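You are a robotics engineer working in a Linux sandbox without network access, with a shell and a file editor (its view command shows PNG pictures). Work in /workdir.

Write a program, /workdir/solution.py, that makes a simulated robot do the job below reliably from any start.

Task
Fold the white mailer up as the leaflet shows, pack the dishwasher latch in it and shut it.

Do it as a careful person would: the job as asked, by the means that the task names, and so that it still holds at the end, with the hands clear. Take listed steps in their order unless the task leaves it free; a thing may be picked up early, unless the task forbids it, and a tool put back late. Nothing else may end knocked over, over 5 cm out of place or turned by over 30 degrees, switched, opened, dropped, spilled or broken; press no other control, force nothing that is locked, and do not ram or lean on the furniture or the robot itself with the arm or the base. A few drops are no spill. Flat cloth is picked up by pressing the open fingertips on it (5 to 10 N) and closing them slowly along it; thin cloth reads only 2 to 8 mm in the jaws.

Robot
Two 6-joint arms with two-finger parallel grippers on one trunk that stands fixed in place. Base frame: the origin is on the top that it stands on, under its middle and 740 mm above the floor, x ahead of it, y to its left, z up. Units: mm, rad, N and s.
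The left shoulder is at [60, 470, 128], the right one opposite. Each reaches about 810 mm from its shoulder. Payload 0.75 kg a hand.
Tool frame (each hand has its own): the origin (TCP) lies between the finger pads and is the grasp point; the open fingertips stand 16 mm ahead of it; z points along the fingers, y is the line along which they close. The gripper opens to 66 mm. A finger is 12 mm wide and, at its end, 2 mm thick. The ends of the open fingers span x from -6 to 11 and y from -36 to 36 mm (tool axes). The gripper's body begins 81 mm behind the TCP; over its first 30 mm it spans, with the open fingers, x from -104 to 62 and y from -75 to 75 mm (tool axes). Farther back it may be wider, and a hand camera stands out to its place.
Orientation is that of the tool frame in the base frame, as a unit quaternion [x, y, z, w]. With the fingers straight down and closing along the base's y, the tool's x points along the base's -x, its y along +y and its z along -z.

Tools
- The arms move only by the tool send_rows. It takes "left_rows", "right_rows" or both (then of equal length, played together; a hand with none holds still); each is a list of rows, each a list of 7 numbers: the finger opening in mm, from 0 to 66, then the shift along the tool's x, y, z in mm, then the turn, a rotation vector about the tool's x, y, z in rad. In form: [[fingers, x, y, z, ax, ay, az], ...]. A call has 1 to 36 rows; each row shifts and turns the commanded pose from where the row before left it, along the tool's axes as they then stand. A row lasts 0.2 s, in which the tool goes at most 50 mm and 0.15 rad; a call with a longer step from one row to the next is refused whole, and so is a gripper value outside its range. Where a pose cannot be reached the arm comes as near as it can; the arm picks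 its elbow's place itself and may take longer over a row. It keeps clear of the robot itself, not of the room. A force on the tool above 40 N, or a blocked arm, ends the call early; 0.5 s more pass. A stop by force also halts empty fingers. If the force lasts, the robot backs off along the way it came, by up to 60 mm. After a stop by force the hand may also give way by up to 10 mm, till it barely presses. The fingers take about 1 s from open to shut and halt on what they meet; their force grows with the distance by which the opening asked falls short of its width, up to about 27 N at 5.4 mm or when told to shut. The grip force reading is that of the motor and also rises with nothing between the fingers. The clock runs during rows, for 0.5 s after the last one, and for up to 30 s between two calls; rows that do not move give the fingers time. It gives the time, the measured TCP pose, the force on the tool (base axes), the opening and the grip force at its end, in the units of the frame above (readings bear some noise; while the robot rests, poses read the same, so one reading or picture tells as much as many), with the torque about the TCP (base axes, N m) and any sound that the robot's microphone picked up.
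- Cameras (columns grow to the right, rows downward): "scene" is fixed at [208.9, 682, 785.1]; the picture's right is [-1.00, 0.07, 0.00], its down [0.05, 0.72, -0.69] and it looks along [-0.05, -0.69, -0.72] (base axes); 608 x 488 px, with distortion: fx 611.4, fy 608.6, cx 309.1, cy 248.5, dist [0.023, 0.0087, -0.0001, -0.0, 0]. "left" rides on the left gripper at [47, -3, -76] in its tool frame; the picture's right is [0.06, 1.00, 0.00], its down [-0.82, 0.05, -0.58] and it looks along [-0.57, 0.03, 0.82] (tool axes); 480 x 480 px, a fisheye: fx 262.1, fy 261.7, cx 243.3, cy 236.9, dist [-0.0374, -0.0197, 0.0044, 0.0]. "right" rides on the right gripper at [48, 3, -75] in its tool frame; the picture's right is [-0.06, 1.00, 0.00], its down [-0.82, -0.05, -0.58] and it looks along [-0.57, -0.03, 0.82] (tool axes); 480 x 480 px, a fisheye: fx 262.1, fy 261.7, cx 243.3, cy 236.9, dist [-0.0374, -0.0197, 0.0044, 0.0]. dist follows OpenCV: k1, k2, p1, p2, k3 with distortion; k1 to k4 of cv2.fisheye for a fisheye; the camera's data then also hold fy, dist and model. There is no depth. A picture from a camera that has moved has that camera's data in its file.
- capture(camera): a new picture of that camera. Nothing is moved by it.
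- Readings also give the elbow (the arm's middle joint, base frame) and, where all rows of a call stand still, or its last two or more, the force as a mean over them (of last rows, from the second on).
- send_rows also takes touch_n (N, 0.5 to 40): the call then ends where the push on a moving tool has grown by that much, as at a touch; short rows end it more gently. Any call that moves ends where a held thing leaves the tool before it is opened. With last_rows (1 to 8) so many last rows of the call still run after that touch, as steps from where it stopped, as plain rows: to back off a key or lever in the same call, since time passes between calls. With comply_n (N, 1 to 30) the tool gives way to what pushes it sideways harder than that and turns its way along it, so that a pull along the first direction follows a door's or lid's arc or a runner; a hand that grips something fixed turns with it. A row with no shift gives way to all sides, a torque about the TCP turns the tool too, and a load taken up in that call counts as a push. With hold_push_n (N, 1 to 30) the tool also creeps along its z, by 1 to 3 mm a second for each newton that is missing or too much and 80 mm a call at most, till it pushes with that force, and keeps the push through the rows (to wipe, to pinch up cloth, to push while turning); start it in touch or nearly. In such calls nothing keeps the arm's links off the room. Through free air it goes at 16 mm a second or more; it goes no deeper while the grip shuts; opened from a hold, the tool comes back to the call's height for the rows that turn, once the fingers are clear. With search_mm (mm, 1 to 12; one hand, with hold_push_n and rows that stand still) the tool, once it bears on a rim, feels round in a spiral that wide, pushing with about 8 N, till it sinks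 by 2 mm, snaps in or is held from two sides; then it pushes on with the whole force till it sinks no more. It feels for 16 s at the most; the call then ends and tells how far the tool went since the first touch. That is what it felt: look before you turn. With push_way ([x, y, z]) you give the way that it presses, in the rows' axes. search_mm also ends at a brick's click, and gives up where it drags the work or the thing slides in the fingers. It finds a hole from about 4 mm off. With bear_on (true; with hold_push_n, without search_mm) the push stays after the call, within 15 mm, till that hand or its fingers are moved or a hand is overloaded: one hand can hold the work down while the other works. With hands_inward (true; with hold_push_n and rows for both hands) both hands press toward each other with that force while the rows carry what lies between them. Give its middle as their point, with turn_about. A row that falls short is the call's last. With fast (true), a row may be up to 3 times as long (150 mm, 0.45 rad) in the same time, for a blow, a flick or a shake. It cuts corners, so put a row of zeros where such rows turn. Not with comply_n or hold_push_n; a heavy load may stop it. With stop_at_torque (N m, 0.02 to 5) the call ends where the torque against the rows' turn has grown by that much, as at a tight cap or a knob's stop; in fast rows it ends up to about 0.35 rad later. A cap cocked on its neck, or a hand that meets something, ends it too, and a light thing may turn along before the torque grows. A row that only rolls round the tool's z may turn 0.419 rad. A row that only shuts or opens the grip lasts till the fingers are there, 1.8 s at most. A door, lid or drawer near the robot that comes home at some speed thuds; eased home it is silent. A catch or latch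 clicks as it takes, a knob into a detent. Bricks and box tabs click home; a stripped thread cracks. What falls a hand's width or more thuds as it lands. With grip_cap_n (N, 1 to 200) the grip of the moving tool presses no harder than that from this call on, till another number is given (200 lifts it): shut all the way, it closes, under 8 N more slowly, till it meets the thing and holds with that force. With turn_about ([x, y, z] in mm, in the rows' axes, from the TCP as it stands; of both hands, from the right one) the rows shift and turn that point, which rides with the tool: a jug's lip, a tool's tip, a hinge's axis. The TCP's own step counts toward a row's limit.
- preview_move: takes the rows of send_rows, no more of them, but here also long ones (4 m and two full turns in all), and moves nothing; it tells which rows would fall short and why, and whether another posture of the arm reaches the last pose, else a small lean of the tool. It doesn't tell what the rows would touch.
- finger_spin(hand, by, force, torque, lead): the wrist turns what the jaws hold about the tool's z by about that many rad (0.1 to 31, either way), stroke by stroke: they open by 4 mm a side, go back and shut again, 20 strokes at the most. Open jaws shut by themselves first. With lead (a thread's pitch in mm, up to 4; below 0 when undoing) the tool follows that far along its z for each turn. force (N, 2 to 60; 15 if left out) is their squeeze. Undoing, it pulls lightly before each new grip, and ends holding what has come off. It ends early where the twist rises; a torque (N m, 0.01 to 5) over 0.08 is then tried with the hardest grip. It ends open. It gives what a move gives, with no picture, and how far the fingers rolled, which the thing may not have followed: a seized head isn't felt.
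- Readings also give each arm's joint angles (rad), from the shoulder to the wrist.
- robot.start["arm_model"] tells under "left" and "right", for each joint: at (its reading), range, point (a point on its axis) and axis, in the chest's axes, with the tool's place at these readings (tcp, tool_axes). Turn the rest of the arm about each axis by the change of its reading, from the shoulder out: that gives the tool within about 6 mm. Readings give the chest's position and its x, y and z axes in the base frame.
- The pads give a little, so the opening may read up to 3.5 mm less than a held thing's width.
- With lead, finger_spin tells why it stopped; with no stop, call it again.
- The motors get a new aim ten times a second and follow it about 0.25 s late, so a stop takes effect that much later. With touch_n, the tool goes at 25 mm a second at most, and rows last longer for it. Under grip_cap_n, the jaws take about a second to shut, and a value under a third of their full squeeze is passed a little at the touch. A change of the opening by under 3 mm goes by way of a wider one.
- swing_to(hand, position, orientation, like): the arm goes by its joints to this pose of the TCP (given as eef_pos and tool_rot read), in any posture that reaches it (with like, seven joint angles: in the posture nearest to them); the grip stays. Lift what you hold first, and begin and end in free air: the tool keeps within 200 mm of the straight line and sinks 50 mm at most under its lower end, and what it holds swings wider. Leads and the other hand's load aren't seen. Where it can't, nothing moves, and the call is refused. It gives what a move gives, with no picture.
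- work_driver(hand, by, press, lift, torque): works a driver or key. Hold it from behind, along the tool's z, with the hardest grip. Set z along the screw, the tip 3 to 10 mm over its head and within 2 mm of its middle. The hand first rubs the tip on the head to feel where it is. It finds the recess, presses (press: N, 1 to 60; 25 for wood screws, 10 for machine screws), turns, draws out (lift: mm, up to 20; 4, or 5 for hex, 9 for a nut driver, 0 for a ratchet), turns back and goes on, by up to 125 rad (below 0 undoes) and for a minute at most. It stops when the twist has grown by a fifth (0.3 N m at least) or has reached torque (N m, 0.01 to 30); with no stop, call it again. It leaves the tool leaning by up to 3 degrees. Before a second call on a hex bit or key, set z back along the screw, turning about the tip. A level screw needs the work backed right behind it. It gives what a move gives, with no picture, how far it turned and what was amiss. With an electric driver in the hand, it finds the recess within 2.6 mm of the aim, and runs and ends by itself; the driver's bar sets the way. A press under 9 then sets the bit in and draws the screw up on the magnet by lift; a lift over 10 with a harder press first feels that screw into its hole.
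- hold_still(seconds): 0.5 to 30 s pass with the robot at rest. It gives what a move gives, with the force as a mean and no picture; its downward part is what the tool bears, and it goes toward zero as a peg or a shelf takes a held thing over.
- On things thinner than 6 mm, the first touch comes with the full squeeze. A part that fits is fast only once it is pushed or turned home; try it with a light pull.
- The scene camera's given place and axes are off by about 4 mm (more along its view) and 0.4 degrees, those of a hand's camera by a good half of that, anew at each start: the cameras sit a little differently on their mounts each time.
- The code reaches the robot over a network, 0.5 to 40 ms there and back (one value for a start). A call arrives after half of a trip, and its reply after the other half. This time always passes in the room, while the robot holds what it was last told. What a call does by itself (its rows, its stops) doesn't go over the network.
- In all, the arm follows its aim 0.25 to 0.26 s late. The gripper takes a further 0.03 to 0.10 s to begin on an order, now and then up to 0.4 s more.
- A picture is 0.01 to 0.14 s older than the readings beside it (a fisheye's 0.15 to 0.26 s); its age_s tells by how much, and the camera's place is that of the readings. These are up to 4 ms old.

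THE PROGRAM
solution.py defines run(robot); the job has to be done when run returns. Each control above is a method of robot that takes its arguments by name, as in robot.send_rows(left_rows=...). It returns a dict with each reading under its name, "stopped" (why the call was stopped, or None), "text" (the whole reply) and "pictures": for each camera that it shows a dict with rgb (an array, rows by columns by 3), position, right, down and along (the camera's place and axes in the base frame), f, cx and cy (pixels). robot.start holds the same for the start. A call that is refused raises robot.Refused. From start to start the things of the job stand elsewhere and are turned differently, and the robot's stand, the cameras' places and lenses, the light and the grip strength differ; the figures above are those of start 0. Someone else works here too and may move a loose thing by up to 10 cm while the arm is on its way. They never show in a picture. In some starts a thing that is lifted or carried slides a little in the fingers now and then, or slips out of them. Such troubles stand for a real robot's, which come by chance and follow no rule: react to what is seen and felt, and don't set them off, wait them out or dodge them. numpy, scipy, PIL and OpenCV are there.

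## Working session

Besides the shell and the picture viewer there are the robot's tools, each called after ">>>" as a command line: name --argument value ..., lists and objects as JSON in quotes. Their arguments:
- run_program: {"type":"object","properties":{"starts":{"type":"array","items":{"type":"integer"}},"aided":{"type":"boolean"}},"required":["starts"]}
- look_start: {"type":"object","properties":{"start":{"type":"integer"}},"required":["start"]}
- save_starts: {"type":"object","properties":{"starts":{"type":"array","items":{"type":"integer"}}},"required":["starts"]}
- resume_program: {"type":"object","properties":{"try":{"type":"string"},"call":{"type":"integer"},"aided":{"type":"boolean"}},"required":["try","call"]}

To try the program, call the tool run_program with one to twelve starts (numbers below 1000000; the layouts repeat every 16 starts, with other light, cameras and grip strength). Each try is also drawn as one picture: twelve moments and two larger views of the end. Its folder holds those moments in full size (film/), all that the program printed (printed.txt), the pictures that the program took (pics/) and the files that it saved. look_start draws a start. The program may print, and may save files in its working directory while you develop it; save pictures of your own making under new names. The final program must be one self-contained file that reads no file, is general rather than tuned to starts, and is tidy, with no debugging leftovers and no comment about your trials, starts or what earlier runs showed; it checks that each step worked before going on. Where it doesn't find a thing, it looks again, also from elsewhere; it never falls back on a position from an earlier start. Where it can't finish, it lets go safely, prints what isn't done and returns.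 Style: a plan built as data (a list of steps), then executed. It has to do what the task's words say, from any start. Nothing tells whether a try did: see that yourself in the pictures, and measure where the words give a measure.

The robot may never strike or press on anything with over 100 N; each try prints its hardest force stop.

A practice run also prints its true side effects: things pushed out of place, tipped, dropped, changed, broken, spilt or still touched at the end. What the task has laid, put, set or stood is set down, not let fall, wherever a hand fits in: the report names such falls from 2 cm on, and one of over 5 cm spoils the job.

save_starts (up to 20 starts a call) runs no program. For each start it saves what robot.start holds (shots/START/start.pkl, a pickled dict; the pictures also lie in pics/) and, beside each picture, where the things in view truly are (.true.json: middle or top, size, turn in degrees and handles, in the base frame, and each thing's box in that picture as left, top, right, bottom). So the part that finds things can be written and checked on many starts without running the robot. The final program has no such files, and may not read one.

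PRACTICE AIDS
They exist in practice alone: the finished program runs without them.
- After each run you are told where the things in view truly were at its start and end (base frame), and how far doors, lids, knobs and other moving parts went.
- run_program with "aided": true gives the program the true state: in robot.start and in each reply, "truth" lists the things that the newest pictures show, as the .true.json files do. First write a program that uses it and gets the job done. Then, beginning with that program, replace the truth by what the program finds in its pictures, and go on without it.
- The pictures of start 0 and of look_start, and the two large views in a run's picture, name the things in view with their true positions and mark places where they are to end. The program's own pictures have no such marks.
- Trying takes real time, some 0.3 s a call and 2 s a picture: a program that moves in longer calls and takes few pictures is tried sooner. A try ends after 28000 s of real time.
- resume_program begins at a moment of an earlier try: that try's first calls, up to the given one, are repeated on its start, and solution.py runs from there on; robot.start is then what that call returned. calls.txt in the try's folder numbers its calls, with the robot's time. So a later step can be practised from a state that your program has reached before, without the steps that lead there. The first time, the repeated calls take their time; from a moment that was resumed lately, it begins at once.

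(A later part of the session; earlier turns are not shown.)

>>> run_program --starts '[92,4,84,100,97,98,99,101,102,103,104,109]' --aided true

```text
start 92: the program ran to its end; ended at 1076 s after 538 calls; force stops 0; side effects: none; picture: runs/078_start92/film.png
truly, at the start (base frame, mm): white mailer middle [130.0, -202.0, 2.0], turned 102.0 degrees; dishwasher latch middle [60.0, 148.0, 12.0], turned 100.0 degrees; white mailer inside top [126.0, -203.0, 3.0], turned 102.0 degrees; white mailer left front ear middle [233.0, -298.0, 2.0], turned to -0.0 degrees (shut 90.0, open 0.0); white mailer left inner wall middle [167.0, -375.0, 2.0], turned to 0.0 degrees (shut 90.0, open 0.0); white mailer left wall top middle [161.0, -347.0, 2.0], turned to 0.0 degrees (shut 90.0, open 0.0); white mailer left outer wall middle [155.0, -319.0, 2.0], turned to -0.0 degrees (shut 90.0, open 0.0); white mailer front wall middle [210.0, -185.0, 2.0], turned to 0.0 degrees (shut 90.0, open 0.0); white mailer left back ear middle [75.0, -331.0, 2.0], turned to 0.0 degrees (shut 90.0, open 0.0)
truly, at the end (base frame, mm): white mailer right wall top middle [230.0, 47.0, 53.0], turned to 88.2 degrees (shut 90.0, open 0.0); white mailer left wall top middle [156.0, -117.0, 53.0], turned to 81.8 degrees (shut 90.0, open 0.0); white mailer right lid wing middle [227.0, 39.0, 32.0], turned to 91.7 degrees (shut 90.0, open 0.0); white mailer right outer wall middle [231.0, 50.0, 27.0], turned to 89.5 degrees (shut 90.0, open 0.0); white mailer right inner wall middle [229.0, 44.0, 28.0], turned to 92.2 degrees (shut 90.0, open 0.0); white mailer left lid wing middle [160.0, -109.0, 32.0], turned to 92.2 degrees (shut 90.0, open 0.0); white mailer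 left inner wall middle [157.0, -114.0, 28.0], turned to 97.3 degrees (shut 90.0, open 0.0); white mailer left outer wall middle [154.0, -120.0, 27.0], turned to 89.5 degrees (shut 90.0, open 0.0); white mailer lid middle [193.0, -35.0, 50.0], turned to 90.9 degrees (shut 90.0, open 0.0); white mailer front wall middle [246.0, -59.0, 27.0], turned to 85.8 degrees (shut 90.0, open 0.0); white mailer tuck flap middle [242.0, -57.0, 26.0], turned to 88.5 degrees (shut 90.0, open 0.0); white mailer back wall middle [142.0, -12.0, 27.0], turned to 91.5 degrees (shut 90.0, open 0.0)
truly, parts that move: white mailer left front ear turns from 90 (shut) to 0 (open) degrees: -0 at the start, -16.5 to 156.1 on the way, 89.5 at the end; white mailer left inner wall turns from 90 (shut) to 0 (open) degrees: 0 at the start, 0 to 109.2 on the way, 97.3 at the end; white mailer left wall top turns from 90 (shut) to 0 (open) degrees: 0 at the start, 0 to 103.5 on the way, 81.8 at the end; white mailer left outer wall turns from 90 (shut) to 0 (open) degrees: -0 at the start, -0.1 to 90 on the way, 89.5 at the end; white mailer front wall turns from 90 (shut) to 0 (open) degrees: 0 at the start, 0 to 142.1 on the way, 85.8 at the end; white mailer left back ear turns from 90 (shut) to 0 (open) degrees: 0 at the start, -5.1 to 154.4 on the way, 89.5 at the end; white mailer right inner wall turns from 90 (shut) to 0 (open) degrees: 0 at the start, 0 to 109.2 on the way, 92.2 at the end; white mailer right front ear turns from 90 (shut) to 0 (open) degrees: -0 at the start, -16.5 to 154.4 on the way, 89.6 at the end
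The latch is packed and the mailer is shut.

start 4: the program ran to its end; ended at 1284 s after 676 calls; force stops 0; side effects: none; picture: runs/078_start4/film.png
truly, at the start (base frame, mm): white mailer middle [128.0, 219.0, 2.0], turned -125.0 degrees; dishwasher latch middle [124.0, -192.0, 12.0], turned 49.0 degrees; white mailer inside top [132.0, 216.0, 3.0], turned -125.0 degrees; white mailer left inner wall middle [230.0, 362.0, 2.0], turned to 0.0 degrees (shut 90.0, open 0.0); white mailer left wall top middle [214.0, 339.0, 2.0], turned to 0.0 degrees (shut 90.0, open 0.0); white mailer left back ear middle [260.0, 265.0, 2.0], turned to 0.0 degrees (shut 90.0, open 0.0); white mailer left outer wall middle [197.0, 316.0, 2.0], turned to -0.0 degrees (shut 90.0, open 0.0); white mailer left lid wing middle [320.0, 206.0, 2.0], turned to 0.0 degrees (shut 90.0, open 0.0); white mailer left front ear middle [129.0, 359.0, 2.0], turned to -0.0 degrees (shut 90.0, open 0.0); white mailer back wall middle [195.0, 171.0, 2.0], turned to -0.0 degrees (shut 90.0, open 0.0); white mailer lid middle [261.0, 125.0, 2.0], turned to -0.0 degrees (shut 90.0, open 0.0); white mailer tuck flap middle [324.0, 80.0, 2.0], turned to -0.0 degrees (shut 90.0, open 0.0); mailer leaflet middle [459.0, 30.0, 133.0], turned -106.0 degrees; white mailer front wall middle [62.0, 266.0, 2.0], turned to 0.0 degrees (shut 90.0, open 0.0)
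truly, at the end (base frame, mm): white mailer middle [198.0, -34.0, 2.0], turned 66.0 degrees; white mailer inside top [195.0, -32.0, 3.0], turned 66.0 degrees; white mailer left wall top middle [162.0, -116.0, 53.0], turned to 83.1 degrees (shut 90.0, open 0.0); white mailer right wall top middle [235.0, 49.0, 52.0], turned to 92.7 degrees (shut 90.0, open 0.0); white mailer lid middle [198.0, -34.0, 50.0], turned to 90.9 degrees (shut 90.0, open 0.0); white mailer left lid wing middle [166.0, -108.0, 32.0], turned to 92.8 degrees (shut 90.0, open 0.0); white mailer front wall middle [252.0, -58.0, 27.0], turned to 85.2 degrees (shut 90.0, open 0.0); white mailer tuck flap middle [248.0, -55.0, 26.0], turned to 88.5 degrees (shut 90.0, open 0.0); white mailer left inner wall middle [163.0, -113.0, 28.0], turned to 96.1 degrees (shut 90.0, open 0.0); white mailer right lid wing middle [232.0, 40.0, 32.0], turned to 92.5 degrees (shut 90.0, open 0.0); white mailer right outer wall middle [236.0, 52.0, 27.0], turned to 89.5 degrees (shut 90.0, open 0.0); white mailer left outer wall middle [160.0, -119.0, 27.0], turned to 89.5 degrees (shut 90.0, open 0.0); white mailer right inner wall middle [233.0, 45.0, 27.0], turned to 86.4 degrees (shut 90.0, open 0.0); mailer leaflet middle [457.0, 28.0, 133.0], turned -106.0 degrees; white mailer back wall middle [147.0, -11.0, 27.0], turned to 91.5 degrees (shut 90.0, open 0.0)
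truly, parts that move: white mailer left inner wall turns from 90 (shut) to 0 (open) degrees: 0 at the start, 0 to 108.9 on the way, 96.1 at the end; white mailer left wall top turns from 90 (shut) to 0 (open) degrees: 0 at the start, 0 to 100.9 on the way, 83.1 at the end; white mailer left back ear turns from 90 (shut) to 0 (open) degrees: 0 at the start, -1.2 to 152.2 on the way, 89.5 at the end; white mailer left outer wall turns from 90 (shut) to 0 (open) degrees: -0 at the start, -0 to 90.2 on the way, 89.5 at the end; white mailer left lid wing turns from 90 (shut) to 0 (open) degrees: 0 at the start, 0 to 155 on the way, 92.8 at the end; white mailer left front ear turns from 90 (shut) to 0 (open) degrees: -0 at the start, -15.7 to 159.9 on the way, 89.4 at the end; white mailer back wall turns from 90 (shut) to 0 (open) degrees: -0 at the start, -0 to 91.5 on the way, 91.5 at the end; white mailer lid turns from 90 (shut) to 0 (open) degrees: -0 at the start, -3.6 to 91 on the way, 90.9 at the end
Trying to slide the blank to the edge of the table: the blank did not come along.
The latch is packed and the mailer is shut.

start 84: the program ran to its end; ended at 309 s after 279 calls; force stops 0; side effects: none; picture: runs/078_start84/film.png
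truly, at the start (base frame, mm): white mailer middle [128.0, 219.0, 2.0], turned -125.0 degrees; dishwasher latch middle [125.0, -192.0, 12.0], turned 49.0 degrees; white mailer inside top [132.0, 216.0, 3.0], turned -125.0 degrees; mailer leaflet middle [459.0, 30.0, 133.0], turned -106.0 degrees; white mailer tuck flap middle [323.0, 80.0, 2.0], turned to -0.0 degrees (shut 90.0, open 0.0); white mailer right lid wing middle [204.0, 42.0, 2.0], turned to 0.0 degrees (shut 90.0, open 0.0); white mailer lid middle [261.0, 125.0, 2.0], turned to -0.0 degrees (shut 90.0, open 0.0); white mailer right back ear middle [128.0, 78.0, 2.0], turned to 0.0 degrees (shut 90.0, open 0.0); white mailer back wall middle [195.0, 171.0, 2.0], turned to -0.0 degrees (shut 90.0, open 0.0); white mailer left lid wing middle [320.0, 206.0, 2.0], turned to 0.0 degrees (shut 90.0, open 0.0); white mailer right outer wall middle [60.0, 121.0, 2.0], turned to -0.0 degrees (shut 90.0, open 0.0); white mailer right wall top middle [43.0, 98.0, 2.0], turned to 0.0 degrees (shut 90.0, open 0.0); white mailer left back ear middle [260.0, 265.0, 2.0], turned to 0.0 degrees (shut 90.0, open 0.0); white mailer right inner wall middle [27.0, 75.0, 2.0], turned to 0.0 degrees (shut 90.0, open 0.0); white mailer left inner wall middle [230.0, 362.0, 2.0], turned to 0.0 degrees (shut 90.0, open 0.0); white mailer left wall top middle [214.0, 339.0, 2.0], turned to 0.0 degrees (shut 90.0, open 0.0)
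truly, at the end (base frame, mm): white mailer middle [-7.0, 153.0, 2.0], turned -90.0 degrees; dishwasher latch middle [125.0, -192.0, 12.0], turned 49.0 degrees; white mailer inside top [-3.0, 153.0, 3.0], turned -90.0 degrees; white mailer right inner wall middle [-8.0, -23.0, 2.0], turned to -0.0 degrees (shut 90.0, open 0.0); white mailer right back ear middle [73.0, 38.0, 2.0], turned to 0.1 degrees (shut 90.0, open 0.0); white mailer right lid wing middle [157.0, 52.0, 2.0], turned to -0.0 degrees (shut 90.0, open 0.0); white mailer right wall top middle [-8.0, 5.0, 2.0], turned to 0.0 degrees (shut 90.0, open 0.0); white mailer right outer wall middle [-7.0, 34.0, 2.0], turned to 0.0 degrees (shut 90.0, open 0.0); white mailer left lid wing middle [158.0, 252.0, 2.0], turned to -0.0 degrees (shut 90.0, open 0.0); white mailer left back ear middle [75.0, 267.0, 2.0], turned to 0.1 degrees (shut 90.0, open 0.0); white mailer right front ear middle [-88.0, 39.0, 2.0], turned to 0.0 degrees (shut 90.0, open 0.0); white mailer tuck flap middle [232.0, 151.0, 2.0], turned to 0.2 degrees (shut 90.0, open 0.0); white mailer lid middle [156.0, 152.0, 2.0], turned to 0.0 degrees (shut 90.0, open 0.0); white mailer back wall middle [75.0, 152.0, 2.0], turned to -0.0 degrees (shut 90.0, open 0.0); white mailer left inner wall middle [-6.0, 329.0, 2.0], turned to -0.0 degrees (shut 90.0, open 0.0); white mailer left wall top middle [-6.0, 301.0, 2.0], turned to -0.0 degrees (shut 90.0, open 0.0)
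truly, parts that move: white mailer tuck flap turns from 90 (shut) to 0 (open) degrees: -0 at the start, -0 to 0.2 on the way, 0.2 at the end; white mailer right lid wing turns from 90 (shut) to 0 (open) degrees: 0 at the start, 0 to 0 on the way, -0 at the end; white mailer lid turns from 90 (shut) to 0 (open) degrees: -0 at the start, -0 to -0 on the way, 0 at the end; white mailer right back ear turns from 90 (shut) to 0 (open) degrees: 0 at the start, 0 to 0.1 on the way, 0.1 at the end; white mailer back wall turns from 90 (shut) to 0 (open) degrees: -0 at the start, -0 to -0 on the way, -0 at the end; white mailer left lid wing turns from 90 (shut) to 0 (open) degrees: 0 at the start, 0 to 0 on the way, -0 at the end; white mailer right outer wall turns from 90 (shut) to 0 (open) degrees: -0 at the start, -0 to -0 on the way, 0 at the end; white mailer right wall top turns from 90 (shut) to 0 (open) degrees: 0 at the start, 0 to 0 on the way, 0 at the end
Trying to slide the blank to the edge of the table: the blank did not come along.
Trying to put the latch aside: the latch is not seen.
Trying to put the latch aside: the latch is not seen.
Trying to put the latch aside: the latch is not seen.
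Not done: put the latch aside; fold the front wall up; bring the blank round; turn the lid to the right hand; refine the calibration; fold the back wall up; turn the left side to the hands; fold the left ears in; crease the left wall; roll the left wall over; lock the left wall; turn the right side to the hands; fold the right ears in; crease the right wall; roll the right wall over; lock the right wall; fold the right wing in; turn the left side to the hands; fold the left wing in; pack the latch; crease the lid; shut the lid; put the leaflet back
The job is not finished.

start 100: the program ran to its end; ended at 1248 s after 706 calls; force stops 0; side effects: none; picture: runs/078_start100/film.png
truly, at the start (base frame, mm): white mailer middle [128.0, 219.0, 2.0], turned -125.0 degrees; dishwasher latch middle [124.0, -192.0, 12.0], turned 49.0 degrees; white mailer inside top [132.0, 216.0, 3.0], turned -125.0 degrees; white mailer left inner wall middle [230.0, 362.0, 2.0], turned to 0.0 degrees (shut 90.0, open 0.0); white mailer left wall top middle [214.0, 339.0, 2.0], turned to 0.0 degrees (shut 90.0, open 0.0); white mailer left outer wall middle [197.0, 316.0, 2.0], turned to -0.0 degrees (shut 90.0, open 0.0); white mailer left back ear middle [260.0, 265.0, 2.0], turned to 0.0 degrees (shut 90.0, open 0.0); white mailer left front ear middle [129.0, 359.0, 2.0], turned to -0.0 degrees (shut 90.0, open 0.0); white mailer left lid wing middle [320.0, 206.0, 2.0], turned to 0.0 degrees (shut 90.0, open 0.0); white mailer front wall middle [62.0, 266.0, 2.0], turned to 0.0 degrees (shut 90.0, open 0.0); white mailer back wall middle [195.0, 171.0, 2.0], turned to -0.0 degrees (shut 90.0, open 0.0); white mailer lid middle [261.0, 125.0,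 2.0], turned to -0.0 degrees (shut 90.0, open 0.0); white mailer tuck flap middle [324.0, 80.0, 2.0], turned to -0.0 degrees (shut 90.0, open 0.0)
truly, at the end (base frame, mm): white mailer middle [199.0, -34.0, 2.0], turned 66.0 degrees; dishwasher latch middle [193.0, -42.0, 15.0], turned -115.0 degrees; white mailer inside top [195.0, -33.0, 3.0], turned 66.0 degrees; white mailer right lid wing middle [198.0, 54.0, 109.0], turned to 94.5 degrees (shut 90.0, open 0.0); white mailer tuck flap middle [149.0, -12.0, 184.0], turned to 0.1 degrees (shut 90.0, open 0.0); white mailer right wall top middle [236.0, 48.0, 53.0], turned to 83.1 degrees (shut 90.0, open 0.0); white mailer right front ear middle [267.0, 34.0, 28.0], turned to 89.4 degrees (shut 90.0, open 0.0); white mailer right outer wall middle [237.0, 51.0, 27.0], turned to 89.5 degrees (shut 90.0, open 0.0); white mailer right inner wall middle [234.0, 44.0, 28.0], turned to 96.1 degrees (shut 90.0, open 0.0); white mailer lid middle [149.0, -12.0, 107.0], turned to -0.8 degrees (shut 90.0, open 0.0); mailer leaflet middle [576.0, 30.0, 133.0], turned -90.0 degrees; white mailer left front ear middle [193.0, -131.0, 28.0], turned to 89.5 degrees (shut 90.0, open 0.0); white mailer left lid wing middle [132.0, -93.0, 109.0], turned to 93.2 degrees (shut 90.0, open 0.0); white mailer left wall top middle [162.0, -117.0, 53.0], turned to 81.1 degrees (shut 90.0, open 0.0); white mailer left outer wall middle [160.0, -120.0, 27.0], turned to 89.5 degrees (shut 90.0, open 0.0); white mailer left inner wall middle [163.0, -113.0, 29.0], turned to 98.0 degrees (shut 90.0, open 0.0)
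truly, parts that move: white mailer left inner wall turns from 90 (shut) to 0 (open) degrees: 0 at the start, 0 to 109.4 on the way, 98 at the end; white mailer left wall top turns from 90 (shut) to 0 (open) degrees: 0 at the start, 0 to 97.2 on the way, 81.1 at the end; white mailer left outer wall turns from 90 (shut) to 0 (open) degrees: -0 at the start, -0 to 89.9 on the way, 89.5 at the end; white mailer left back ear turns from 90 (shut) to 0 (open) degrees: 0 at the start, -5.2 to 155.1 on the way, 89.5 at the end; white mailer left front ear turns from 90 (shut) to 0 (open) degrees: -0 at the start, -15 to 158.7 on the way, 89.5 at the end; white mailer left lid wing turns from 90 (shut) to 0 (open) degrees: 0 at the start, 0 to 155.5 on the way, 93.2 at the end; white mailer front wall turns from 90 (shut) to 0 (open) degrees: 0 at the start, 0 to 141.3 on the way, 85.3 at the end; white mailer back wall turns from 90 (shut) to 0 (open) degrees: -0 at the start, -0 to 91.5 on the way, 91.3 at the end
Trying to slide the blank to the edge of the table: the blank did not come along.
Trying to lock the left wall: the tabs did not click home.
Trying to pack the latch: the latch is not seen in the box.
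Trying to pack the latch: swing_to was refused: it found no way there; nothing moved.
Trying to pack the latch: swing_to was refused: it found no way there; nothing moved.
Not done: pack the latch; crease the lid; shut the lid; put the leaflet back
The job is not finished.

start 97: the program ran to its end; ended at 1064 s after 534 calls; force stops 0; side effects: none; picture: runs/078_start97/film.png
truly, at the start (base frame, mm): white mailer middle [165.0, -120.0, 2.0], turned 101.0 degrees; dishwasher latch middle [149.0, 223.0, 12.0], turned -95.0 degrees; white mailer inside top [161.0, -121.0, 3.0], turned 101.0 degrees; white mailer right front ear middle [223.0, 8.0, 2.0], turned to -0.0 degrees (shut 90.0, open 0.0); white mailer front wall middle [246.0, -105.0, 2.0], turned to 0.0 degrees (shut 90.0, open 0.0); white mailer left front ear middle [266.0, -217.0, 2.0], turned to -0.0 degrees (shut 90.0, open 0.0); white mailer right outer wall middle [143.0, -3.0, 2.0], turned to -0.0 degrees (shut 90.0, open 0.0); white mailer right wall top middle [138.0, 25.0, 2.0], turned to 0.0 degrees (shut 90.0, open 0.0); white mailer right inner wall middle [132.0, 53.0, 2.0], turned to 0.0 degrees (shut 90.0, open 0.0); white mailer left outer wall middle [187.0, -237.0, 2.0], turned to -0.0 degrees (shut 90.0, open 0.0); white mailer left wall top middle [193.0, -265.0, 2.0], turned to 0.0 degrees (shut 90.0, open 0.0); white mailer left inner wall middle [198.0, -293.0, 2.0], turned to 0.0 degrees (shut 90.0, open 0.0); white mailer left back ear middle [107.0, -247.0, 2.0], turned to 0.0 degrees (shut 90.0, open 0.0); white mailer right back ear middle [65.0, -22.0, 2.0], turned to 0.0 degrees (shut 90.0, open 0.0); white mailer back wall middle [85.0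, -135.0, 2.0], turned to -0.0 degrees (shut 90.0, open 0.0); white mailer left lid wing middle [23.0, -249.0, 2.0], turned to 0.0 degrees (shut 90.0, open 0.0)
truly, at the end (base frame, mm): white mailer right wall top middle [239.0, 44.0, 52.0], turned to 94.0 degrees (shut 90.0, open 0.0); white mailer left wall top middle [164.0, -120.0, 53.0], turned to 82.0 degrees (shut 90.0, open 0.0); white mailer right lid wing middle [235.0, 35.0, 32.0], turned to 95.0 degrees (shut 90.0, open 0.0); white mailer left front ear middle [195.0, -134.0, 28.0], turned to 89.5 degrees (shut 90.0, open 0.0); white mailer right outer wall middle [240.0, 47.0, 27.0], turned to 89.5 degrees (shut 90.0, open 0.0); white mailer right inner wall middle [237.0, 40.0, 27.0], turned to 85.2 degrees (shut 90.0, open 0.0); white mailer left lid wing middle [168.0, -113.0, 32.0], turned to 89.0 degrees (shut 90.0, open 0.0); white mailer left inner wall middle [166.0, -117.0, 28.0], turned to 97.1 degrees (shut 90.0, open 0.0); white mailer left outer wall middle [163.0, -123.0, 27.0], turned to 89.5 degrees (shut 90.0, open 0.0); white mailer lid middle [201.0, -38.0, 50.0], turned to 91.0 degrees (shut 90.0, open 0.0); white mailer front wall middle [255.0, -62.0, 27.0], turned to 85.3 degrees (shut 90.0, open 0.0); white mailer tuck flap middle [251.0, -60.0, 26.0], turned to 88.4 degrees (shut 90.0, open 0.0); white mailer back wall middle [151.0, -15.0, 27.0], turned to 91.4 degrees (shut 90.0, open 0.0)
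truly, parts that move: white mailer right front ear turns from 90 (shut) to 0 (open) degrees: -0 at the start, -22.9 to 158.4 on the way, 89.5 at the end; white mailer front wall turns from 90 (shut) to 0 (open) degrees: 0 at the start, 0 to 144.3 on the way, 85.3 at the end; white mailer left front ear turns from 90 (shut) to 0 (open) degrees: -0 at the start, -22.9 to 157.8 on the way, 89.5 at the end; white mailer right outer wall turns from 90 (shut) to 0 (open) degrees: -0 at the start, -0.1 to 91.6 on the way, 89.5 at the end; white mailer right wall top turns from 90 (shut) to 0 (open) degrees: 0 at the start, 0 to 96.7 on the way, 94 at the end; white mailer right inner wall turns from 90 (shut) to 0 (open) degrees: 0 at the start, 0 to 111.9 on the way, 85.2 at the end; white mailer left outer wall turns from 90 (shut) to 0 (open) degrees: -0 at the start, -0 to 90 on the way, 89.5 at the end; white mailer left wall top turns from 90 (shut) to 0 (open) degrees: 0 at the start, 0 to 97.2 on the way, 82 at the end
The latch is packed and the mailer is shut.

start 98: the program ran to its end; ended at 1059 s after 529 calls; force stops 0; side effects: none; picture: runs/078_start98/film.png
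truly, at the start (base frame, mm): white mailer middle [227.0, 16.0, 2.0], turned 117.0 degrees; dishwasher latch middle [97.0, 273.0, 12.0], turned -6.0 degrees; white mailer inside top [223.0, 14.0, 3.0], turned 117.0 degrees; white mailer front wall middle [300.0, 52.0, 2.0], turned to 0.0 degrees (shut 90.0, open 0.0); white mailer left front ear middle [351.0, -50.0, 2.0], turned to -0.0 degrees (shut 90.0, open 0.0); white mailer left outer wall middle [281.0, -91.0, 2.0], turned to -0.0 degrees (shut 90.0, open 0.0); white mailer left wall top middle [294.0, -116.0, 2.0], turned to 0.0 degrees (shut 90.0, open 0.0); white mailer back wall middle [154.0, -21.0, 2.0], turned to -0.0 degrees (shut 90.0, open 0.0); white mailer left inner wall middle [306.0, -142.0, 2.0], turned to 0.0 degrees (shut 90.0, open 0.0); white mailer left back ear middle [206.0, -123.0, 2.0], turned to 0.0 degrees (shut 90.0, open 0.0); white mailer right front ear middle [247.0, 154.0, 2.0], turned to -0.0 degrees (shut 90.0, open 0.0); white mailer right outer wall middle [173.0, 122.0, 2.0], turned to -0.0 degrees (shut 90.0, open 0.0); white mailer right wall top middle [160.0, 148.0, 2.0], turned to 0.0 degrees (shut 90.0, open 0.0); white mailer right back ear middle [103.0, 82.0, 2.0], turned to 0.0 degrees (shut 90.0, open 0.0); white mailer lid middle [82.0, -57.0, 2.0], turned to -0.0 degrees (shut 90.0, open 0.0); white mailer right inner wall middle [148.0, 173.0, 2.0], turned to 0.0 degrees (shut 90.0, open 0.0)
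truly, at the end (base frame, mm): white mailer right wall top middle [237.0, 47.0, 52.0], turned to 93.9 degrees (shut 90.0, open 0.0); white mailer left wall top middle [163.0, -118.0, 53.0], turned to 81.8 degrees (shut 90.0, open 0.0); white mailer right lid wing middle [234.0, 38.0, 32.0], turned to 93.9 degrees (shut 90.0, open 0.0); white mailer right outer wall middle [239.0, 50.0, 27.0], turned to 89.5 degrees (shut 90.0, open 0.0); white mailer right inner wall middle [236.0, 43.0, 27.0], turned to 85.3 degrees (shut 90.0, open 0.0); white mailer left lid wing middle [167.0, -110.0, 32.0], turned to 91.0 degrees (shut 90.0, open 0.0); white mailer left inner wall middle [165.0, -115.0, 28.0], turned to 97.3 degrees (shut 90.0, open 0.0); white mailer left outer wall middle [162.0, -121.0, 27.0], turned to 89.5 degrees (shut 90.0, open 0.0); white mailer lid middle [200.0, -36.0, 50.0], turned to 91.0 degrees (shut 90.0, open 0.0); white mailer front wall middle [253.0, -59.0, 27.0], turned to 86.8 degrees (shut 90.0, open 0.0); white mailer tuck flap middle [250.0, -58.0, 26.0], turned to 88.4 degrees (shut 90.0, open 0.0); white mailer back wall middle [149.0, -13.0, 27.0], turned to 91.4 degrees (shut 90.0, open 0.0)
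truly, parts that move: white mailer front wall turns from 90 (shut) to 0 (open) degrees: 0 at the start, 0 to 143.4 on the way, 86.8 at the end; white mailer left front ear turns from 90 (shut) to 0 (open) degrees: -0 at the start, -20.3 to 158.6 on the way, 89.5 at the end; white mailer left outer wall turns from 90 (shut) to 0 (open) degrees: -0 at the start, -0 to 89.9 on the way, 89.5 at the end; white mailer left wall top turns from 90 (shut) to 0 (open) degrees: 0 at the start, 0 to 104.3 on the way, 81.8 at the end; white mailer back wall turns from 90 (shut) to 0 (open) degrees: -0 at the start, -0 to 91.5 on the way, 91.4 at the end; white mailer left inner wall turns from 90 (shut) to 0 (open) degrees: 0 at the start, 0 to 108.7 on the way, 97.3 at the end; white mailer left back ear turns from 90 (shut) to 0 (open) degrees: 0 at the start, -5 to 154.5 on the way, 89.5 at the end; white mailer right front ear turns from 90 (shut) to 0 (open) degrees: -0 at the start, -20.3 to 157.2 on the way, 89.5 at the end
The latch is packed and the mailer is shut.

start 99: the program ran to its end; ended at 1072 s after 533 calls; force stops 0; side effects: none; picture: runs/078_start99/film.png
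truly, at the start (base frame, mm): white mailer middle [184.0, -114.0, 2.0], turned 78.0 degrees; dishwasher latch middle [182.0, 199.0, 12.0], turned 51.0 degrees; white mailer inside top [180.0, -113.0, 3.0], turned 78.0 degrees; white mailer right front ear middle [286.0, -18.0, 2.0], turned to -0.0 degrees (shut 90.0, open 0.0); white mailer right inner wall middle [220.0, 59.0, 2.0], turned to 0.0 degrees (shut 90.0, open 0.0); white mailer right wall top middle [214.0, 31.0, 2.0], turned to 0.0 degrees (shut 90.0, open 0.0); white mailer right outer wall middle [208.0, 3.0, 2.0], turned to -0.0 degrees (shut 90.0, open 0.0); white mailer front wall middle [264.0, -130.0, 2.0], turned to 0.0 degrees (shut 90.0, open 0.0); white mailer left front ear middle [239.0, -242.0, 2.0], turned to -0.0 degrees (shut 90.0, open 0.0); white mailer right back ear middle [128.0, 15.0, 2.0], turned to 0.0 degrees (shut 90.0, open 0.0); white mailer left outer wall middle [159.0, -230.0, 2.0], turned to -0.0 degrees (shut 90.0, open 0.0); white mailer left wall top middle [154.0, -258.0, 2.0], turned to 0.0 degrees (shut 90.0, open 0.0); white mailer left inner wall middle [148.0, -286.0, 2.0], turned to 0.0 degrees (shut 90.0, open 0.0); white mailer back wall middle [103.0, -97.0, 2.0], turned to -0.0 degrees (shut 90.0, open 0.0); white mailer left back ear middle [81.0, -209.0, 2.0], turned to 0.0 degrees (shut 90.0, open 0.0); white mailer right lid wing middle [44.0, 18.0, 2.0], turned to 0.0 degrees (shut 90.0, open 0.0)
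truly, at the end (base frame, mm): white mailer right wall top middle [237.0, 41.0, 53.0], turned to 83.6 degrees (shut 90.0, open 0.0); white mailer left wall top middle [161.0, -123.0, 53.0], turned to 83.2 degrees (shut 90.0, open 0.0); white mailer left front ear middle [193.0, -137.0, 28.0], turned to 89.5 degrees (shut 90.0, open 0.0); white mailer right lid wing middle [234.0, 33.0, 32.0], turned to 91.7 degrees (shut 90.0, open 0.0); white mailer right outer wall middle [239.0, 44.0, 27.0], turned to 89.5 degrees (shut 90.0, open 0.0); white mailer right inner wall middle [236.0, 38.0, 28.0], turned to 95.6 degrees (shut 90.0, open 0.0); white mailer left lid wing middle [166.0, -115.0, 32.0], turned to 92.8 degrees (shut 90.0, open 0.0); white mailer left inner wall middle [163.0, -119.0, 28.0], turned to 95.9 degrees (shut 90.0, open 0.0); white mailer left outer wall middle [160.0, -126.0, 27.0], turned to 89.5 degrees (shut 90.0, open 0.0); white mailer lid middle [199.0, -41.0, 50.0], turned to 90.9 degrees (shut 90.0, open 0.0); white mailer front wall middle [253.0, -66.0, 27.0], turned to 84.2 degrees (shut 90.0, open 0.0); white mailer tuck flap middle [248.0, -63.0, 26.0], turned to 88.4 degrees (shut 90.0, open 0.0); white mailer back wall middle [149.0, -17.0, 27.0], turned to 91.5 degrees (shut 90.0, open 0.0)
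truly, parts that move: white mailer right front ear turns from 90 (shut) to 0 (open) degrees: -0 at the start, -22.1 to 156.7 on the way, 89.5 at the end; white mailer right inner wall turns from 90 (shut) to 0 (open) degrees: 0 at the start, 0 to 109.1 on the way, 95.6 at the end; white mailer right wall top turns from 90 (shut) to 0 (open) degrees: 0 at the start, 0 to 96.7 on the way, 83.6 at the end; white mailer right outer wall turns from 90 (shut) to 0 (open) degrees: -0 at the start, -0.1 to 92.1 on the way, 89.5 at the end; white mailer front wall turns from 90 (shut) to 0 (open) degrees: 0 at the start, 0 to 144.1 on the way, 84.2 at the end; white mailer left front ear turns from 90 (shut) to 0 (open) degrees: -0 at the start, -22.1 to 160.8 on the way, 89.5 at the end; white mailer right back ear turns from 90 (shut) to 0 (open) degrees: 0 at the start, -6 to 153 on the way, 89.5 at the end; white mailer left outer wall turns from 90 (shut) to 0 (open) degrees: -0 at the start, -0 to 90.5 on the way, 89.5 at the end
The latch is packed and the mailer is shut.

start 101: the program ran to its end; ended at 1054 s after 528 calls; force stops 0; side effects: none; picture: runs/078_start101/film.png
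truly, at the start (base frame, mm): white mailer middle [137.0, -112.0, 2.0], turned 77.0 degrees; dishwasher latch middle [57.0, 242.0, 12.0], turned -146.0 degrees; white mailer inside top [133.0, -111.0, 3.0], turned 77.0 degrees; white mailer right front ear middle [242.0, -19.0, 2.0], turned to -0.0 degrees (shut 90.0, open 0.0); white mailer right inner wall middle [177.0, 60.0, 2.0], turned to 0.0 degrees (shut 90.0, open 0.0); white mailer right wall top middle [171.0, 32.0, 2.0], turned to 0.0 degrees (shut 90.0, open 0.0); white mailer left front ear middle [190.0, -242.0, 2.0], turned to -0.0 degrees (shut 90.0, open 0.0); white mailer right outer wall middle [164.0, 4.0, 2.0], turned to -0.0 degrees (shut 90.0, open 0.0); white mailer front wall middle [217.0, -130.0, 2.0], turned to 0.0 degrees (shut 90.0, open 0.0); white mailer right back ear middle [85.0, 18.0, 2.0], turned to 0.0 degrees (shut 90.0, open 0.0); white mailer left outer wall middle [110.0, -228.0, 2.0], turned to -0.0 degrees (shut 90.0, open 0.0); white mailer left wall top middle [104.0, -256.0, 2.0], turned to 0.0 degrees (shut 90.0, open 0.0); white mailer left inner wall middle [97.0, -283.0, 2.0], turned to 0.0 degrees (shut 90.0, open 0.0); white mailer back wall middle [57.0, -93.0, 2.0], turned to -0.0 degrees (shut 90.0, open 0.0); white mailer lid middle [-21.0, -75.0, 2.0], turned to -0.0 degrees (shut 90.0, open 0.0)
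truly, at the end (base frame, mm): white mailer right wall top middle [229.0, 47.0, 53.0], turned to 84.7 degrees (shut 90.0, open 0.0); white mailer left wall top middle [154.0, -117.0, 53.0], turned to 81.8 degrees (shut 90.0, open 0.0); white mailer right lid wing middle [226.0, 39.0, 32.0], turned to 93.6 degrees (shut 90.0, open 0.0); white mailer right outer wall middle [231.0, 50.0, 27.0], turned to 89.5 degrees (shut 90.0, open 0.0); white mailer right inner wall middle [228.0, 44.0, 28.0], turned to 94.5 degrees (shut 90.0, open 0.0); white mailer left lid wing middle [158.0, -109.0, 32.0], turned to 90.5 degrees (shut 90.0, open 0.0); white mailer left inner wall middle [156.0, -113.0, 28.0], turned to 97.4 degrees (shut 90.0, open 0.0); white mailer lid middle [192.0, -35.0, 50.0], turned to 90.9 degrees (shut 90.0, open 0.0); white mailer left outer wall middle [153.0, -120.0, 27.0], turned to 89.5 degrees (shut 90.0, open 0.0); white mailer front wall middle [245.0, -59.0, 27.0], turned to 85.8 degrees (shut 90.0, open 0.0); white mailer tuck flap middle [241.0, -57.0, 26.0], turned to 88.5 degrees (shut 90.0, open 0.0); white mailer back wall middle [141.0, -11.0, 27.0], turned to 91.5 degrees (shut 90.0, open 0.0)
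truly, parts that move: white mailer right front ear turns from 90 (shut) to 0 (open) degrees: -0 at the start, -25 to 157 on the way, 89.5 at the end; white mailer right inner wall turns from 90 (shut) to 0 (open) degrees: 0 at the start, 0 to 108.8 on the way, 94.5 at the end; white mailer right wall top turns from 90 (shut) to 0 (open) degrees: 0 at the start, 0 to 96 on the way, 84.7 at the end; white mailer left front ear turns from 90 (shut) to 0 (open) degrees: -0 at the start, -25 to 157.6 on the way, 89.5 at the end; white mailer right outer wall turns from 90 (shut) to 0 (open) degrees: -0 at the start, -0.1 to 90.7 on the way, 89.5 at the end; white mailer front wall turns from 90 (shut) to 0 (open) degrees: 0 at the start, 0 to 145.1 on the way, 85.8 at the end; white mailer right back ear turns from 90 (shut) to 0 (open) degrees: 0 at the start, -6.4 to 152.6 on the way, 89.5 at the end; white mailer left outer wall turns from 90 (shut) to 0 (open) degrees: -0 at the start, -0 to 90.5 on the way, 89.5 at the end
The latch is packed and the mailer is shut.

start 102: the program ran to its end; ended at 1064 s after 536 calls; force stops 0; side effects: none; picture: runs/078_start102/film.png
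truly, at the start (base frame, mm): white mailer middle [151.0, -111.0, 2.0], turned 111.0 degrees; dishwasher latch middle [170.0, 201.0, 12.0], turned -95.0 degrees; white mailer inside top [147.0, -113.0, 3.0], turned 111.0 degrees; white mailer right front ear middle [186.0, 24.0, 2.0], turned to -0.0 degrees (shut 90.0, open 0.0); white mailer left front ear middle [267.0, -190.0, 2.0], turned to -0.0 degrees (shut 90.0, open 0.0); white mailer front wall middle [228.0, -83.0, 2.0], turned to 0.0 degrees (shut 90.0, open 0.0); white mailer left inner wall middle [213.0, -276.0, 2.0], turned to 0.0 degrees (shut 90.0, open 0.0); white mailer left wall top middle [203.0, -250.0, 2.0], turned to 0.0 degrees (shut 90.0, open 0.0); white mailer left outer wall middle [193.0, -223.0, 2.0], turned to -0.0 degrees (shut 90.0, open 0.0); white mailer right outer wall middle [109.0, 0.0, 2.0], turned to -0.0 degrees (shut 90.0, open 0.0); white mailer right wall top middle [99.0, 27.0, 2.0], turned to 0.0 degrees (shut 90.0, open 0.0); white mailer right inner wall middle [89.0, 54.0, 2.0], turned to 0.0 degrees (shut 90.0, open 0.0); white mailer left back ear middle [116.0, -247.0, 2.0], turned to 0.0 degrees (shut 90.0, open 0.0); white mailer back wall middle [74.0, -140.0, 2.0], turned to -0.0 degrees (shut 90.0, open 0.0); white mailer right back ear middle [35.0, -32.0, 2.0], turned to 0.0 degrees (shut 90.0, open 0.0); white mailer left lid wing middle [33.0, -263.0, 2.0], turned to 0.0 degrees (shut 90.0, open 0.0)
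truly, at the end (base frame, mm): white mailer right wall top middle [226.0, 47.0, 52.0], turned to 91.6 degrees (shut 90.0, open 0.0); white mailer left wall top middle [152.0, -118.0, 53.0], turned to 82.2 degrees (shut 90.0, open 0.0); white mailer right lid wing middle [223.0, 38.0, 32.0], turned to 92.5 degrees (shut 90.0, open 0.0); white mailer right outer wall middle [227.0, 50.0, 27.0], turned to 89.5 degrees (shut 90.0, open 0.0); white mailer right inner wall middle [225.0, 44.0, 27.0], turned to 88.8 degrees (shut 90.0, open 0.0); white mailer left lid wing middle [156.0, -111.0, 32.0], turned to 89.2 degrees (shut 90.0, open 0.0); white mailer left inner wall middle [154.0, -114.0, 28.0], turned to 96.9 degrees (shut 90.0, open 0.0); white mailer left outer wall middle [151.0, -121.0, 27.0], turned to 89.5 degrees (shut 90.0, open 0.0); white mailer lid middle [189.0, -35.0, 50.0], turned to 90.9 degrees (shut 90.0, open 0.0); white mailer front wall middle [242.0, -59.0, 27.0], turned to 86.9 degrees (shut 90.0, open 0.0); white mailer tuck flap middle [238.0, -57.0, 26.0], turned to 88.5 degrees (shut 90.0, open 0.0); white mailer back wall middle [138.0, -13.0, 27.0], turned to 91.5 degrees (shut 90.0, open 0.0)
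truly, parts that move: white mailer right front ear turns from 90 (shut) to 0 (open) degrees: -0 at the start, -23.1 to 156.3 on the way, 89.5 at the end; white mailer left front ear turns from 90 (shut) to 0 (open) degrees: -0 at the start, -23.1 to 154.4 on the way, 89.5 at the end; white mailer front wall turns from 90 (shut) to 0 (open) degrees: 0 at the start, 0 to 144.4 on the way, 86.9 at the end; white mailer left inner wall turns from 90 (shut) to 0 (open) degrees: 0 at the start, 0 to 109.2 on the way, 96.9 at the end; white mailer left wall top turns from 90 (shut) to 0 (open) degrees: 0 at the start, 0 to 95.3 on the way, 82.2 at the end; white mailer left outer wall turns from 90 (shut) to 0 (open) degrees: -0 at the start, -0 to 89.9 on the way, 89.5 at the end; white mailer right outer wall turns from 90 (shut) to 0 (open) degrees: -0 at the start, -0.1 to 91.6 on the way, 89.5 at the end; white mailer right wall top turns from 90 (shut) to 0 (open) degrees: 0 at the start, 0 to 102.9 on the way, 91.6 at the end
The latch is packed and the mailer is shut.

start 103: the program ran to its end; ended at 1075 s after 532 calls; force stops 0; side effects: none; picture: runs/078_start103/film.png
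truly, at the start (base frame, mm): white mailer middle [196.0, -85.0, 2.0], turned 66.0 degrees; white mailer inside top [192.0, -84.0, 3.0], turned 66.0 degrees; white mailer right inner wall middle [267.0, 76.0, 2.0], turned to 0.0 degrees (shut 90.0, open 0.0); white mailer right wall top middle [256.0, 50.0, 2.0], turned to 0.0 degrees (shut 90.0, open 0.0); white mailer right front ear middle [316.0, -13.0, 2.0], turned to -0.0 degrees (shut 90.0, open 0.0); white mailer right outer wall middle [244.0, 23.0, 2.0], turned to -0.0 degrees (shut 90.0, open 0.0); white mailer front wall middle [271.0, -118.0, 2.0], turned to 0.0 degrees (shut 90.0, open 0.0); white mailer left front ear middle [224.0, -223.0, 2.0], turned to -0.0 degrees (shut 90.0, open 0.0); white mailer right back ear middle [168.0, 52.0, 2.0], turned to 0.0 degrees (shut 90.0, open 0.0); white mailer left outer wall middle [148.0, -194.0, 2.0], turned to -0.0 degrees (shut 90.0, open 0.0); white mailer left wall top middle [136.0, -221.0, 2.0], turned to 0.0 degrees (shut 90.0, open 0.0); white mailer left inner wall middle [125.0, -247.0, 2.0], turned to 0.0 degrees (shut 90.0, open 0.0); white mailer right lid wing middle [86.0, 73.0, 2.0], turned to 0.0 degrees (shut 90.0, open 0.0); white mailer back wall middle [121.0, -52.0, 2.0], turned to -0.0 degrees (shut 90.0, open 0.0); white mailer left back ear middle [76.0, -158.0, 2.0], turned to 0.0 degrees (shut 90.0, open 0.0); white mailer lid middle [47.0, -20.0, 2.0], turned to -0.0 degrees (shut 90.0, open 0.0)
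truly, at the end (base frame, mm): white mailer right wall top middle [229.0, 49.0, 53.0], turned to 90.8 degrees (shut 90.0, open 0.0); white mailer left wall top middle [153.0, -115.0, 53.0], turned to 82.7 degrees (shut 90.0, open 0.0); white mailer right lid wing middle [225.0, 40.0, 32.0], turned to 94.0 degrees (shut 90.0, open 0.0); white mailer right outer wall middle [230.0, 52.0, 27.0], turned to 89.4 degrees (shut 90.0, open 0.0); white mailer right inner wall middle [227.0, 45.0, 27.0], turned to 88.4 degrees (shut 90.0, open 0.0); white mailer left front ear middle [184.0, -129.0, 28.0], turned to 89.4 degrees (shut 90.0, open 0.0); white mailer left lid wing middle [157.0, -107.0, 32.0], turned to 93.7 degrees (shut 90.0, open 0.0); white mailer left inner wall middle [154.0, -112.0, 28.0], turned to 96.4 degrees (shut 90.0, open 0.0); white mailer left outer wall middle [151.0, -118.0, 27.0], turned to 89.5 degrees (shut 90.0, open 0.0); white mailer lid middle [190.0, -33.0, 50.0], turned to 91.0 degrees (shut 90.0, open 0.0); white mailer front wall middle [244.0, -58.0, 27.0], turned to 84.8 degrees (shut 90.0, open 0.0); white mailer tuck flap middle [240.0, -56.0, 26.0], turned to 88.4 degrees (shut 90.0, open 0.0); white mailer back wall middle [140.0, -10.0, 27.0], turned to 91.4 degrees (shut 90.0, open 0.0)
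truly, parts that move: white mailer right inner wall turns from 90 (shut) to 0 (open) degrees: 0 at the start, 0 to 110.4 on the way, 88.4 at the end; white mailer right wall top turns from 90 (shut) to 0 (open) degrees: 0 at the start, 0 to 101.5 on the way, 90.8 at the end; white mailer right front ear turns from 90 (shut) to 0 (open) degrees: -0 at the start, -27.9 to 157.1 on the way, 89.4 at the end; white mailer right outer wall turns from 90 (shut) to 0 (open) degrees: -0 at the start, -0.1 to 91.7 on the way, 89.4 at the end; white mailer front wall turns from 90 (shut) to 0 (open) degrees: 0 at the start, 0 to 146.3 on the way, 84.8 at the end; white mailer left front ear turns from 90 (shut) to 0 (open) degrees: -0 at the start, -27.9 to 155.7 on the way, 89.4 at the end; white mailer right back ear turns from 90 (shut) to 0 (open) degrees: 0 at the start, -5 to 154.3 on the way, 89.5 at the end; white mailer left outer wall turns from 90 (shut) to 0 (open) degrees: -0 at the start, -0 to 90 on the way, 89.5 at the end
The latch is packed and the mailer is shut.

start 104: the program ran to its end; ended at 1061 s after 526 calls; force stops 0; side effects: none; picture: runs/078_start104/film.png
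truly, at the start (base frame, mm): white mailer middle [117.0, -155.0, 2.0], turned 81.0 degrees; dishwasher latch middle [155.0, 166.0, 12.0], turned -10.0 degrees; white mailer inside top [113.0, -154.0, 3.0], turned 81.0 degrees; white mailer left front ear middle [178.0, -281.0, 2.0], turned to -0.0 degrees (shut 90.0, open 0.0); white mailer front wall middle [198.0, -168.0, 2.0], turned to 0.0 degrees (shut 90.0, open 0.0); white mailer left inner wall middle [89.0, -329.0, 2.0], turned to 0.0 degrees (shut 90.0, open 0.0); white mailer left wall top middle [93.0, -301.0, 2.0], turned to 0.0 degrees (shut 90.0, open 0.0); white mailer left outer wall middle [98.0, -272.0, 2.0], turned to -0.0 degrees (shut 90.0, open 0.0); white mailer right front ear middle [215.0, -55.0, 2.0], turned to -0.0 degrees (shut 90.0, open 0.0); white mailer left back ear middle [19.0, -255.0, 2.0], turned to 0.0 degrees (shut 90.0, open 0.0)
truly, at the end (base frame, mm): white mailer right wall top middle [228.0, 45.0, 52.0], turned to 95.0 degrees (shut 90.0, open 0.0); white mailer left wall top middle [150.0, -117.0, 53.0], turned to 81.7 degrees (shut 90.0, open 0.0); white mailer right lid wing middle [224.0, 37.0, 32.0], turned to 91.4 degrees (shut 90.0, open 0.0); white mailer right outer wall middle [229.0, 48.0, 27.0], turned to 89.5 degrees (shut 90.0, open 0.0); white mailer right inner wall middle [226.0, 42.0, 27.0], turned to 85.3 degrees (shut 90.0, open 0.0); white mailer left lid wing middle [154.0, -111.0, 32.0], turned to 88.8 degrees (shut 90.0, open 0.0); white mailer left inner wall middle [152.0, -114.0, 28.0], turned to 97.4 degrees (shut 90.0, open 0.0); white mailer left outer wall middle [149.0, -120.0, 27.0], turned to 89.5 degrees (shut 90.0, open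 0.0); white mailer lid middle [189.0, -36.0, 50.0], turned to 90.9 degrees (shut 90.0, open 0.0); white mailer front wall middle [241.0, -61.0, 27.0], turned to 87.4 degrees (shut 90.0, open 0.0); white mailer tuck flap middle [238.0, -59.0, 26.0], turned to 88.5 degrees (shut 90.0, open 0.0); white mailer back wall middle [139.0, -12.0, 27.0], turned to 91.5 degrees (shut 90.0, open 0.0)
truly, parts that move: white mailer left front ear turns from 90 (shut) to 0 (open) degrees: -0 at the start, -25.3 to 156.3 on the way, 89.5 at the end; white mailer front wall turns from 90 (shut) to 0 (open) degrees: 0 at the start, 0 to 145.2 on the way, 87.4 at the end; white mailer left inner wall turns from 90 (shut) to 0 (open) degrees: 0 at the start, 0 to 107.8 on the way, 97.4 at the end; white mailer left wall top turns from 90 (shut) to 0 (open) degrees: 0 at the start, 0 to 100.3 on the way, 81.7 at the end; white mailer left outer wall turns from 90 (shut) to 0 (open) degrees: -0 at the start, -0.9 to 89.9 on the way, 89.5 at the end; white mailer right front ear turns from 90 (shut) to 0 (open) degrees: -0 at the start, -25.3 to 155.9 on the way, 89.5 at the end; white mailer left back ear turns from 90 (shut) to 0 (open) degrees: 0 at the start, -5.9 to 151.6 on the way, 89.5 at the end; white mailer right outer wall turns from 90 (shut) to 0 (open) degrees: -0 at the start, -0.1 to 90.6 on the way, 89.5 at the end
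The latch is packed and the mailer is shut.

start 109: the program ran to its end; ended at 1058 s after 531 calls; force stops 0; side effects: none; picture: runs/078_start109/film.png
truly, at the start (base frame, mm): white mailer middle [202.0, -15.0, 2.0], turned 125.0 degrees; dishwasher latch middle [105.0, 213.0, 12.0], turned -47.0 degrees; white mailer inside top [198.0, -18.0, 3.0], turned 125.0 degrees; white mailer left front ear middle [333.0, -63.0, 2.0], turned to -0.0 degrees (shut 90.0, open 0.0); white mailer left wall top middle [286.0, -137.0, 2.0], turned to 0.0 degrees (shut 90.0, open 0.0); white mailer left outer wall middle [270.0, -113.0, 2.0], turned to -0.0 degrees (shut 90.0, open 0.0); white mailer left inner wall middle [302.0, -160.0, 2.0], turned to 0.0 degrees (shut 90.0, open 0.0); white mailer front wall middle [269.0, 31.0, 2.0], turned to 0.0 degrees (shut 90.0, open 0.0); white mailer left back ear middle [201.0, -156.0, 2.0], turned to 0.0 degrees (shut 90.0, open 0.0); white mailer right front ear middle [203.0, 125.0, 2.0], turned to -0.0 degrees (shut 90.0, open 0.0); white mailer back wall middle [134.0, -62.0, 2.0], turned to -0.0 degrees (shut 90.0, open 0.0); white mailer left lid wing middle [124.0, -192.0, 2.0], turned to 0.0 degrees (shut 90.0, open 0.0); white mailer right outer wall middle [134.0, 82.0, 2.0], turned to -0.0 degrees (shut 90.0, open 0.0); white mailer right wall top middle [117.0, 106.0, 2.0], turned to 0.0 degrees (shut 90.0, open 0.0); white mailer right inner wall middle [101.0, 129.0, 2.0], turned to 0.0 degrees (shut 90.0, open 0.0); white mailer lid middle [68.0, -108.0, 2.0], turned to -0.0 degrees (shut 90.0, open 0.0)
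truly, at the end (base frame, mm): white mailer right wall top middle [230.0, 46.0, 52.0], turned to 93.4 degrees (shut 90.0, open 0.0); white mailer left wall top middle [155.0, -118.0, 53.0], turned to 82.1 degrees (shut 90.0, open 0.0); white mailer right lid wing middle [227.0, 37.0, 32.0], turned to 93.5 degrees (shut 90.0, open 0.0); white mailer right outer wall middle [231.0, 49.0, 27.0], turned to 89.5 degrees (shut 90.0, open 0.0); white mailer right inner wall middle [228.0, 42.0, 27.0], turned to 85.8 degrees (shut 90.0, open 0.0); white mailer left lid wing middle [159.0, -110.0, 32.0], turned to 92.3 degrees (shut 90.0, open 0.0); white mailer left inner wall middle [156.0, -115.0, 28.0], turned to 97.1 degrees (shut 90.0, open 0.0); white mailer left outer wall middle [153.0, -121.0, 27.0], turned to 89.5 degrees (shut 90.0, open 0.0); white mailer lid middle [192.0, -36.0, 50.0], turned to 91.0 degrees (shut 90.0, open 0.0); white mailer front wall middle [244.0, -60.0, 27.0], turned to 88.2 degrees (shut 90.0, open 0.0); white mailer tuck flap middle [241.0, -59.0, 26.0], turned to 88.5 degrees (shut 90.0, open 0.0); white mailer back wall middle [142.0, -13.0, 27.0], turned to 91.4 degrees (shut 90.0, open 0.0)
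truly, parts that move: white mailer left front ear turns from 90 (shut) to 0 (open) degrees: -0 at the start, -26.7 to 157.9 on the way, 89.5 at the end; white mailer left wall top turns from 90 (shut) to 0 (open) degrees: 0 at the start, 0 to 103.7 on the way, 82.1 at the end; white mailer left outer wall turns from 90 (shut) to 0 (open) degrees: -0 at the start, -0 to 90.5 on the way, 89.5 at the end; white mailer left inner wall turns from 90 (shut) to 0 (open) degrees: 0 at the start, 0 to 104.8 on the way, 97.1 at the end; white mailer front wall turns from 90 (shut) to 0 (open) degrees: 0 at the start, 0 to 145.7 on the way, 88.2 at the end; white mailer left back ear turns from 90 (shut) to 0 (open) degrees: 0 at the start, -6.8 to 154.4 on the way, 89.5 at the end; white mailer right front ear turns from 90 (shut) to 0 (open) degrees: -0 at the start, -26.7 to 157.8 on the way, 89.5 at the end; white mailer back wall turns from 90 (shut) to 0 (open) degrees: -0 at the start, -0 to 91.5 on the way, 91.4 at the end
The latch is packed and the mailer is shut.
```

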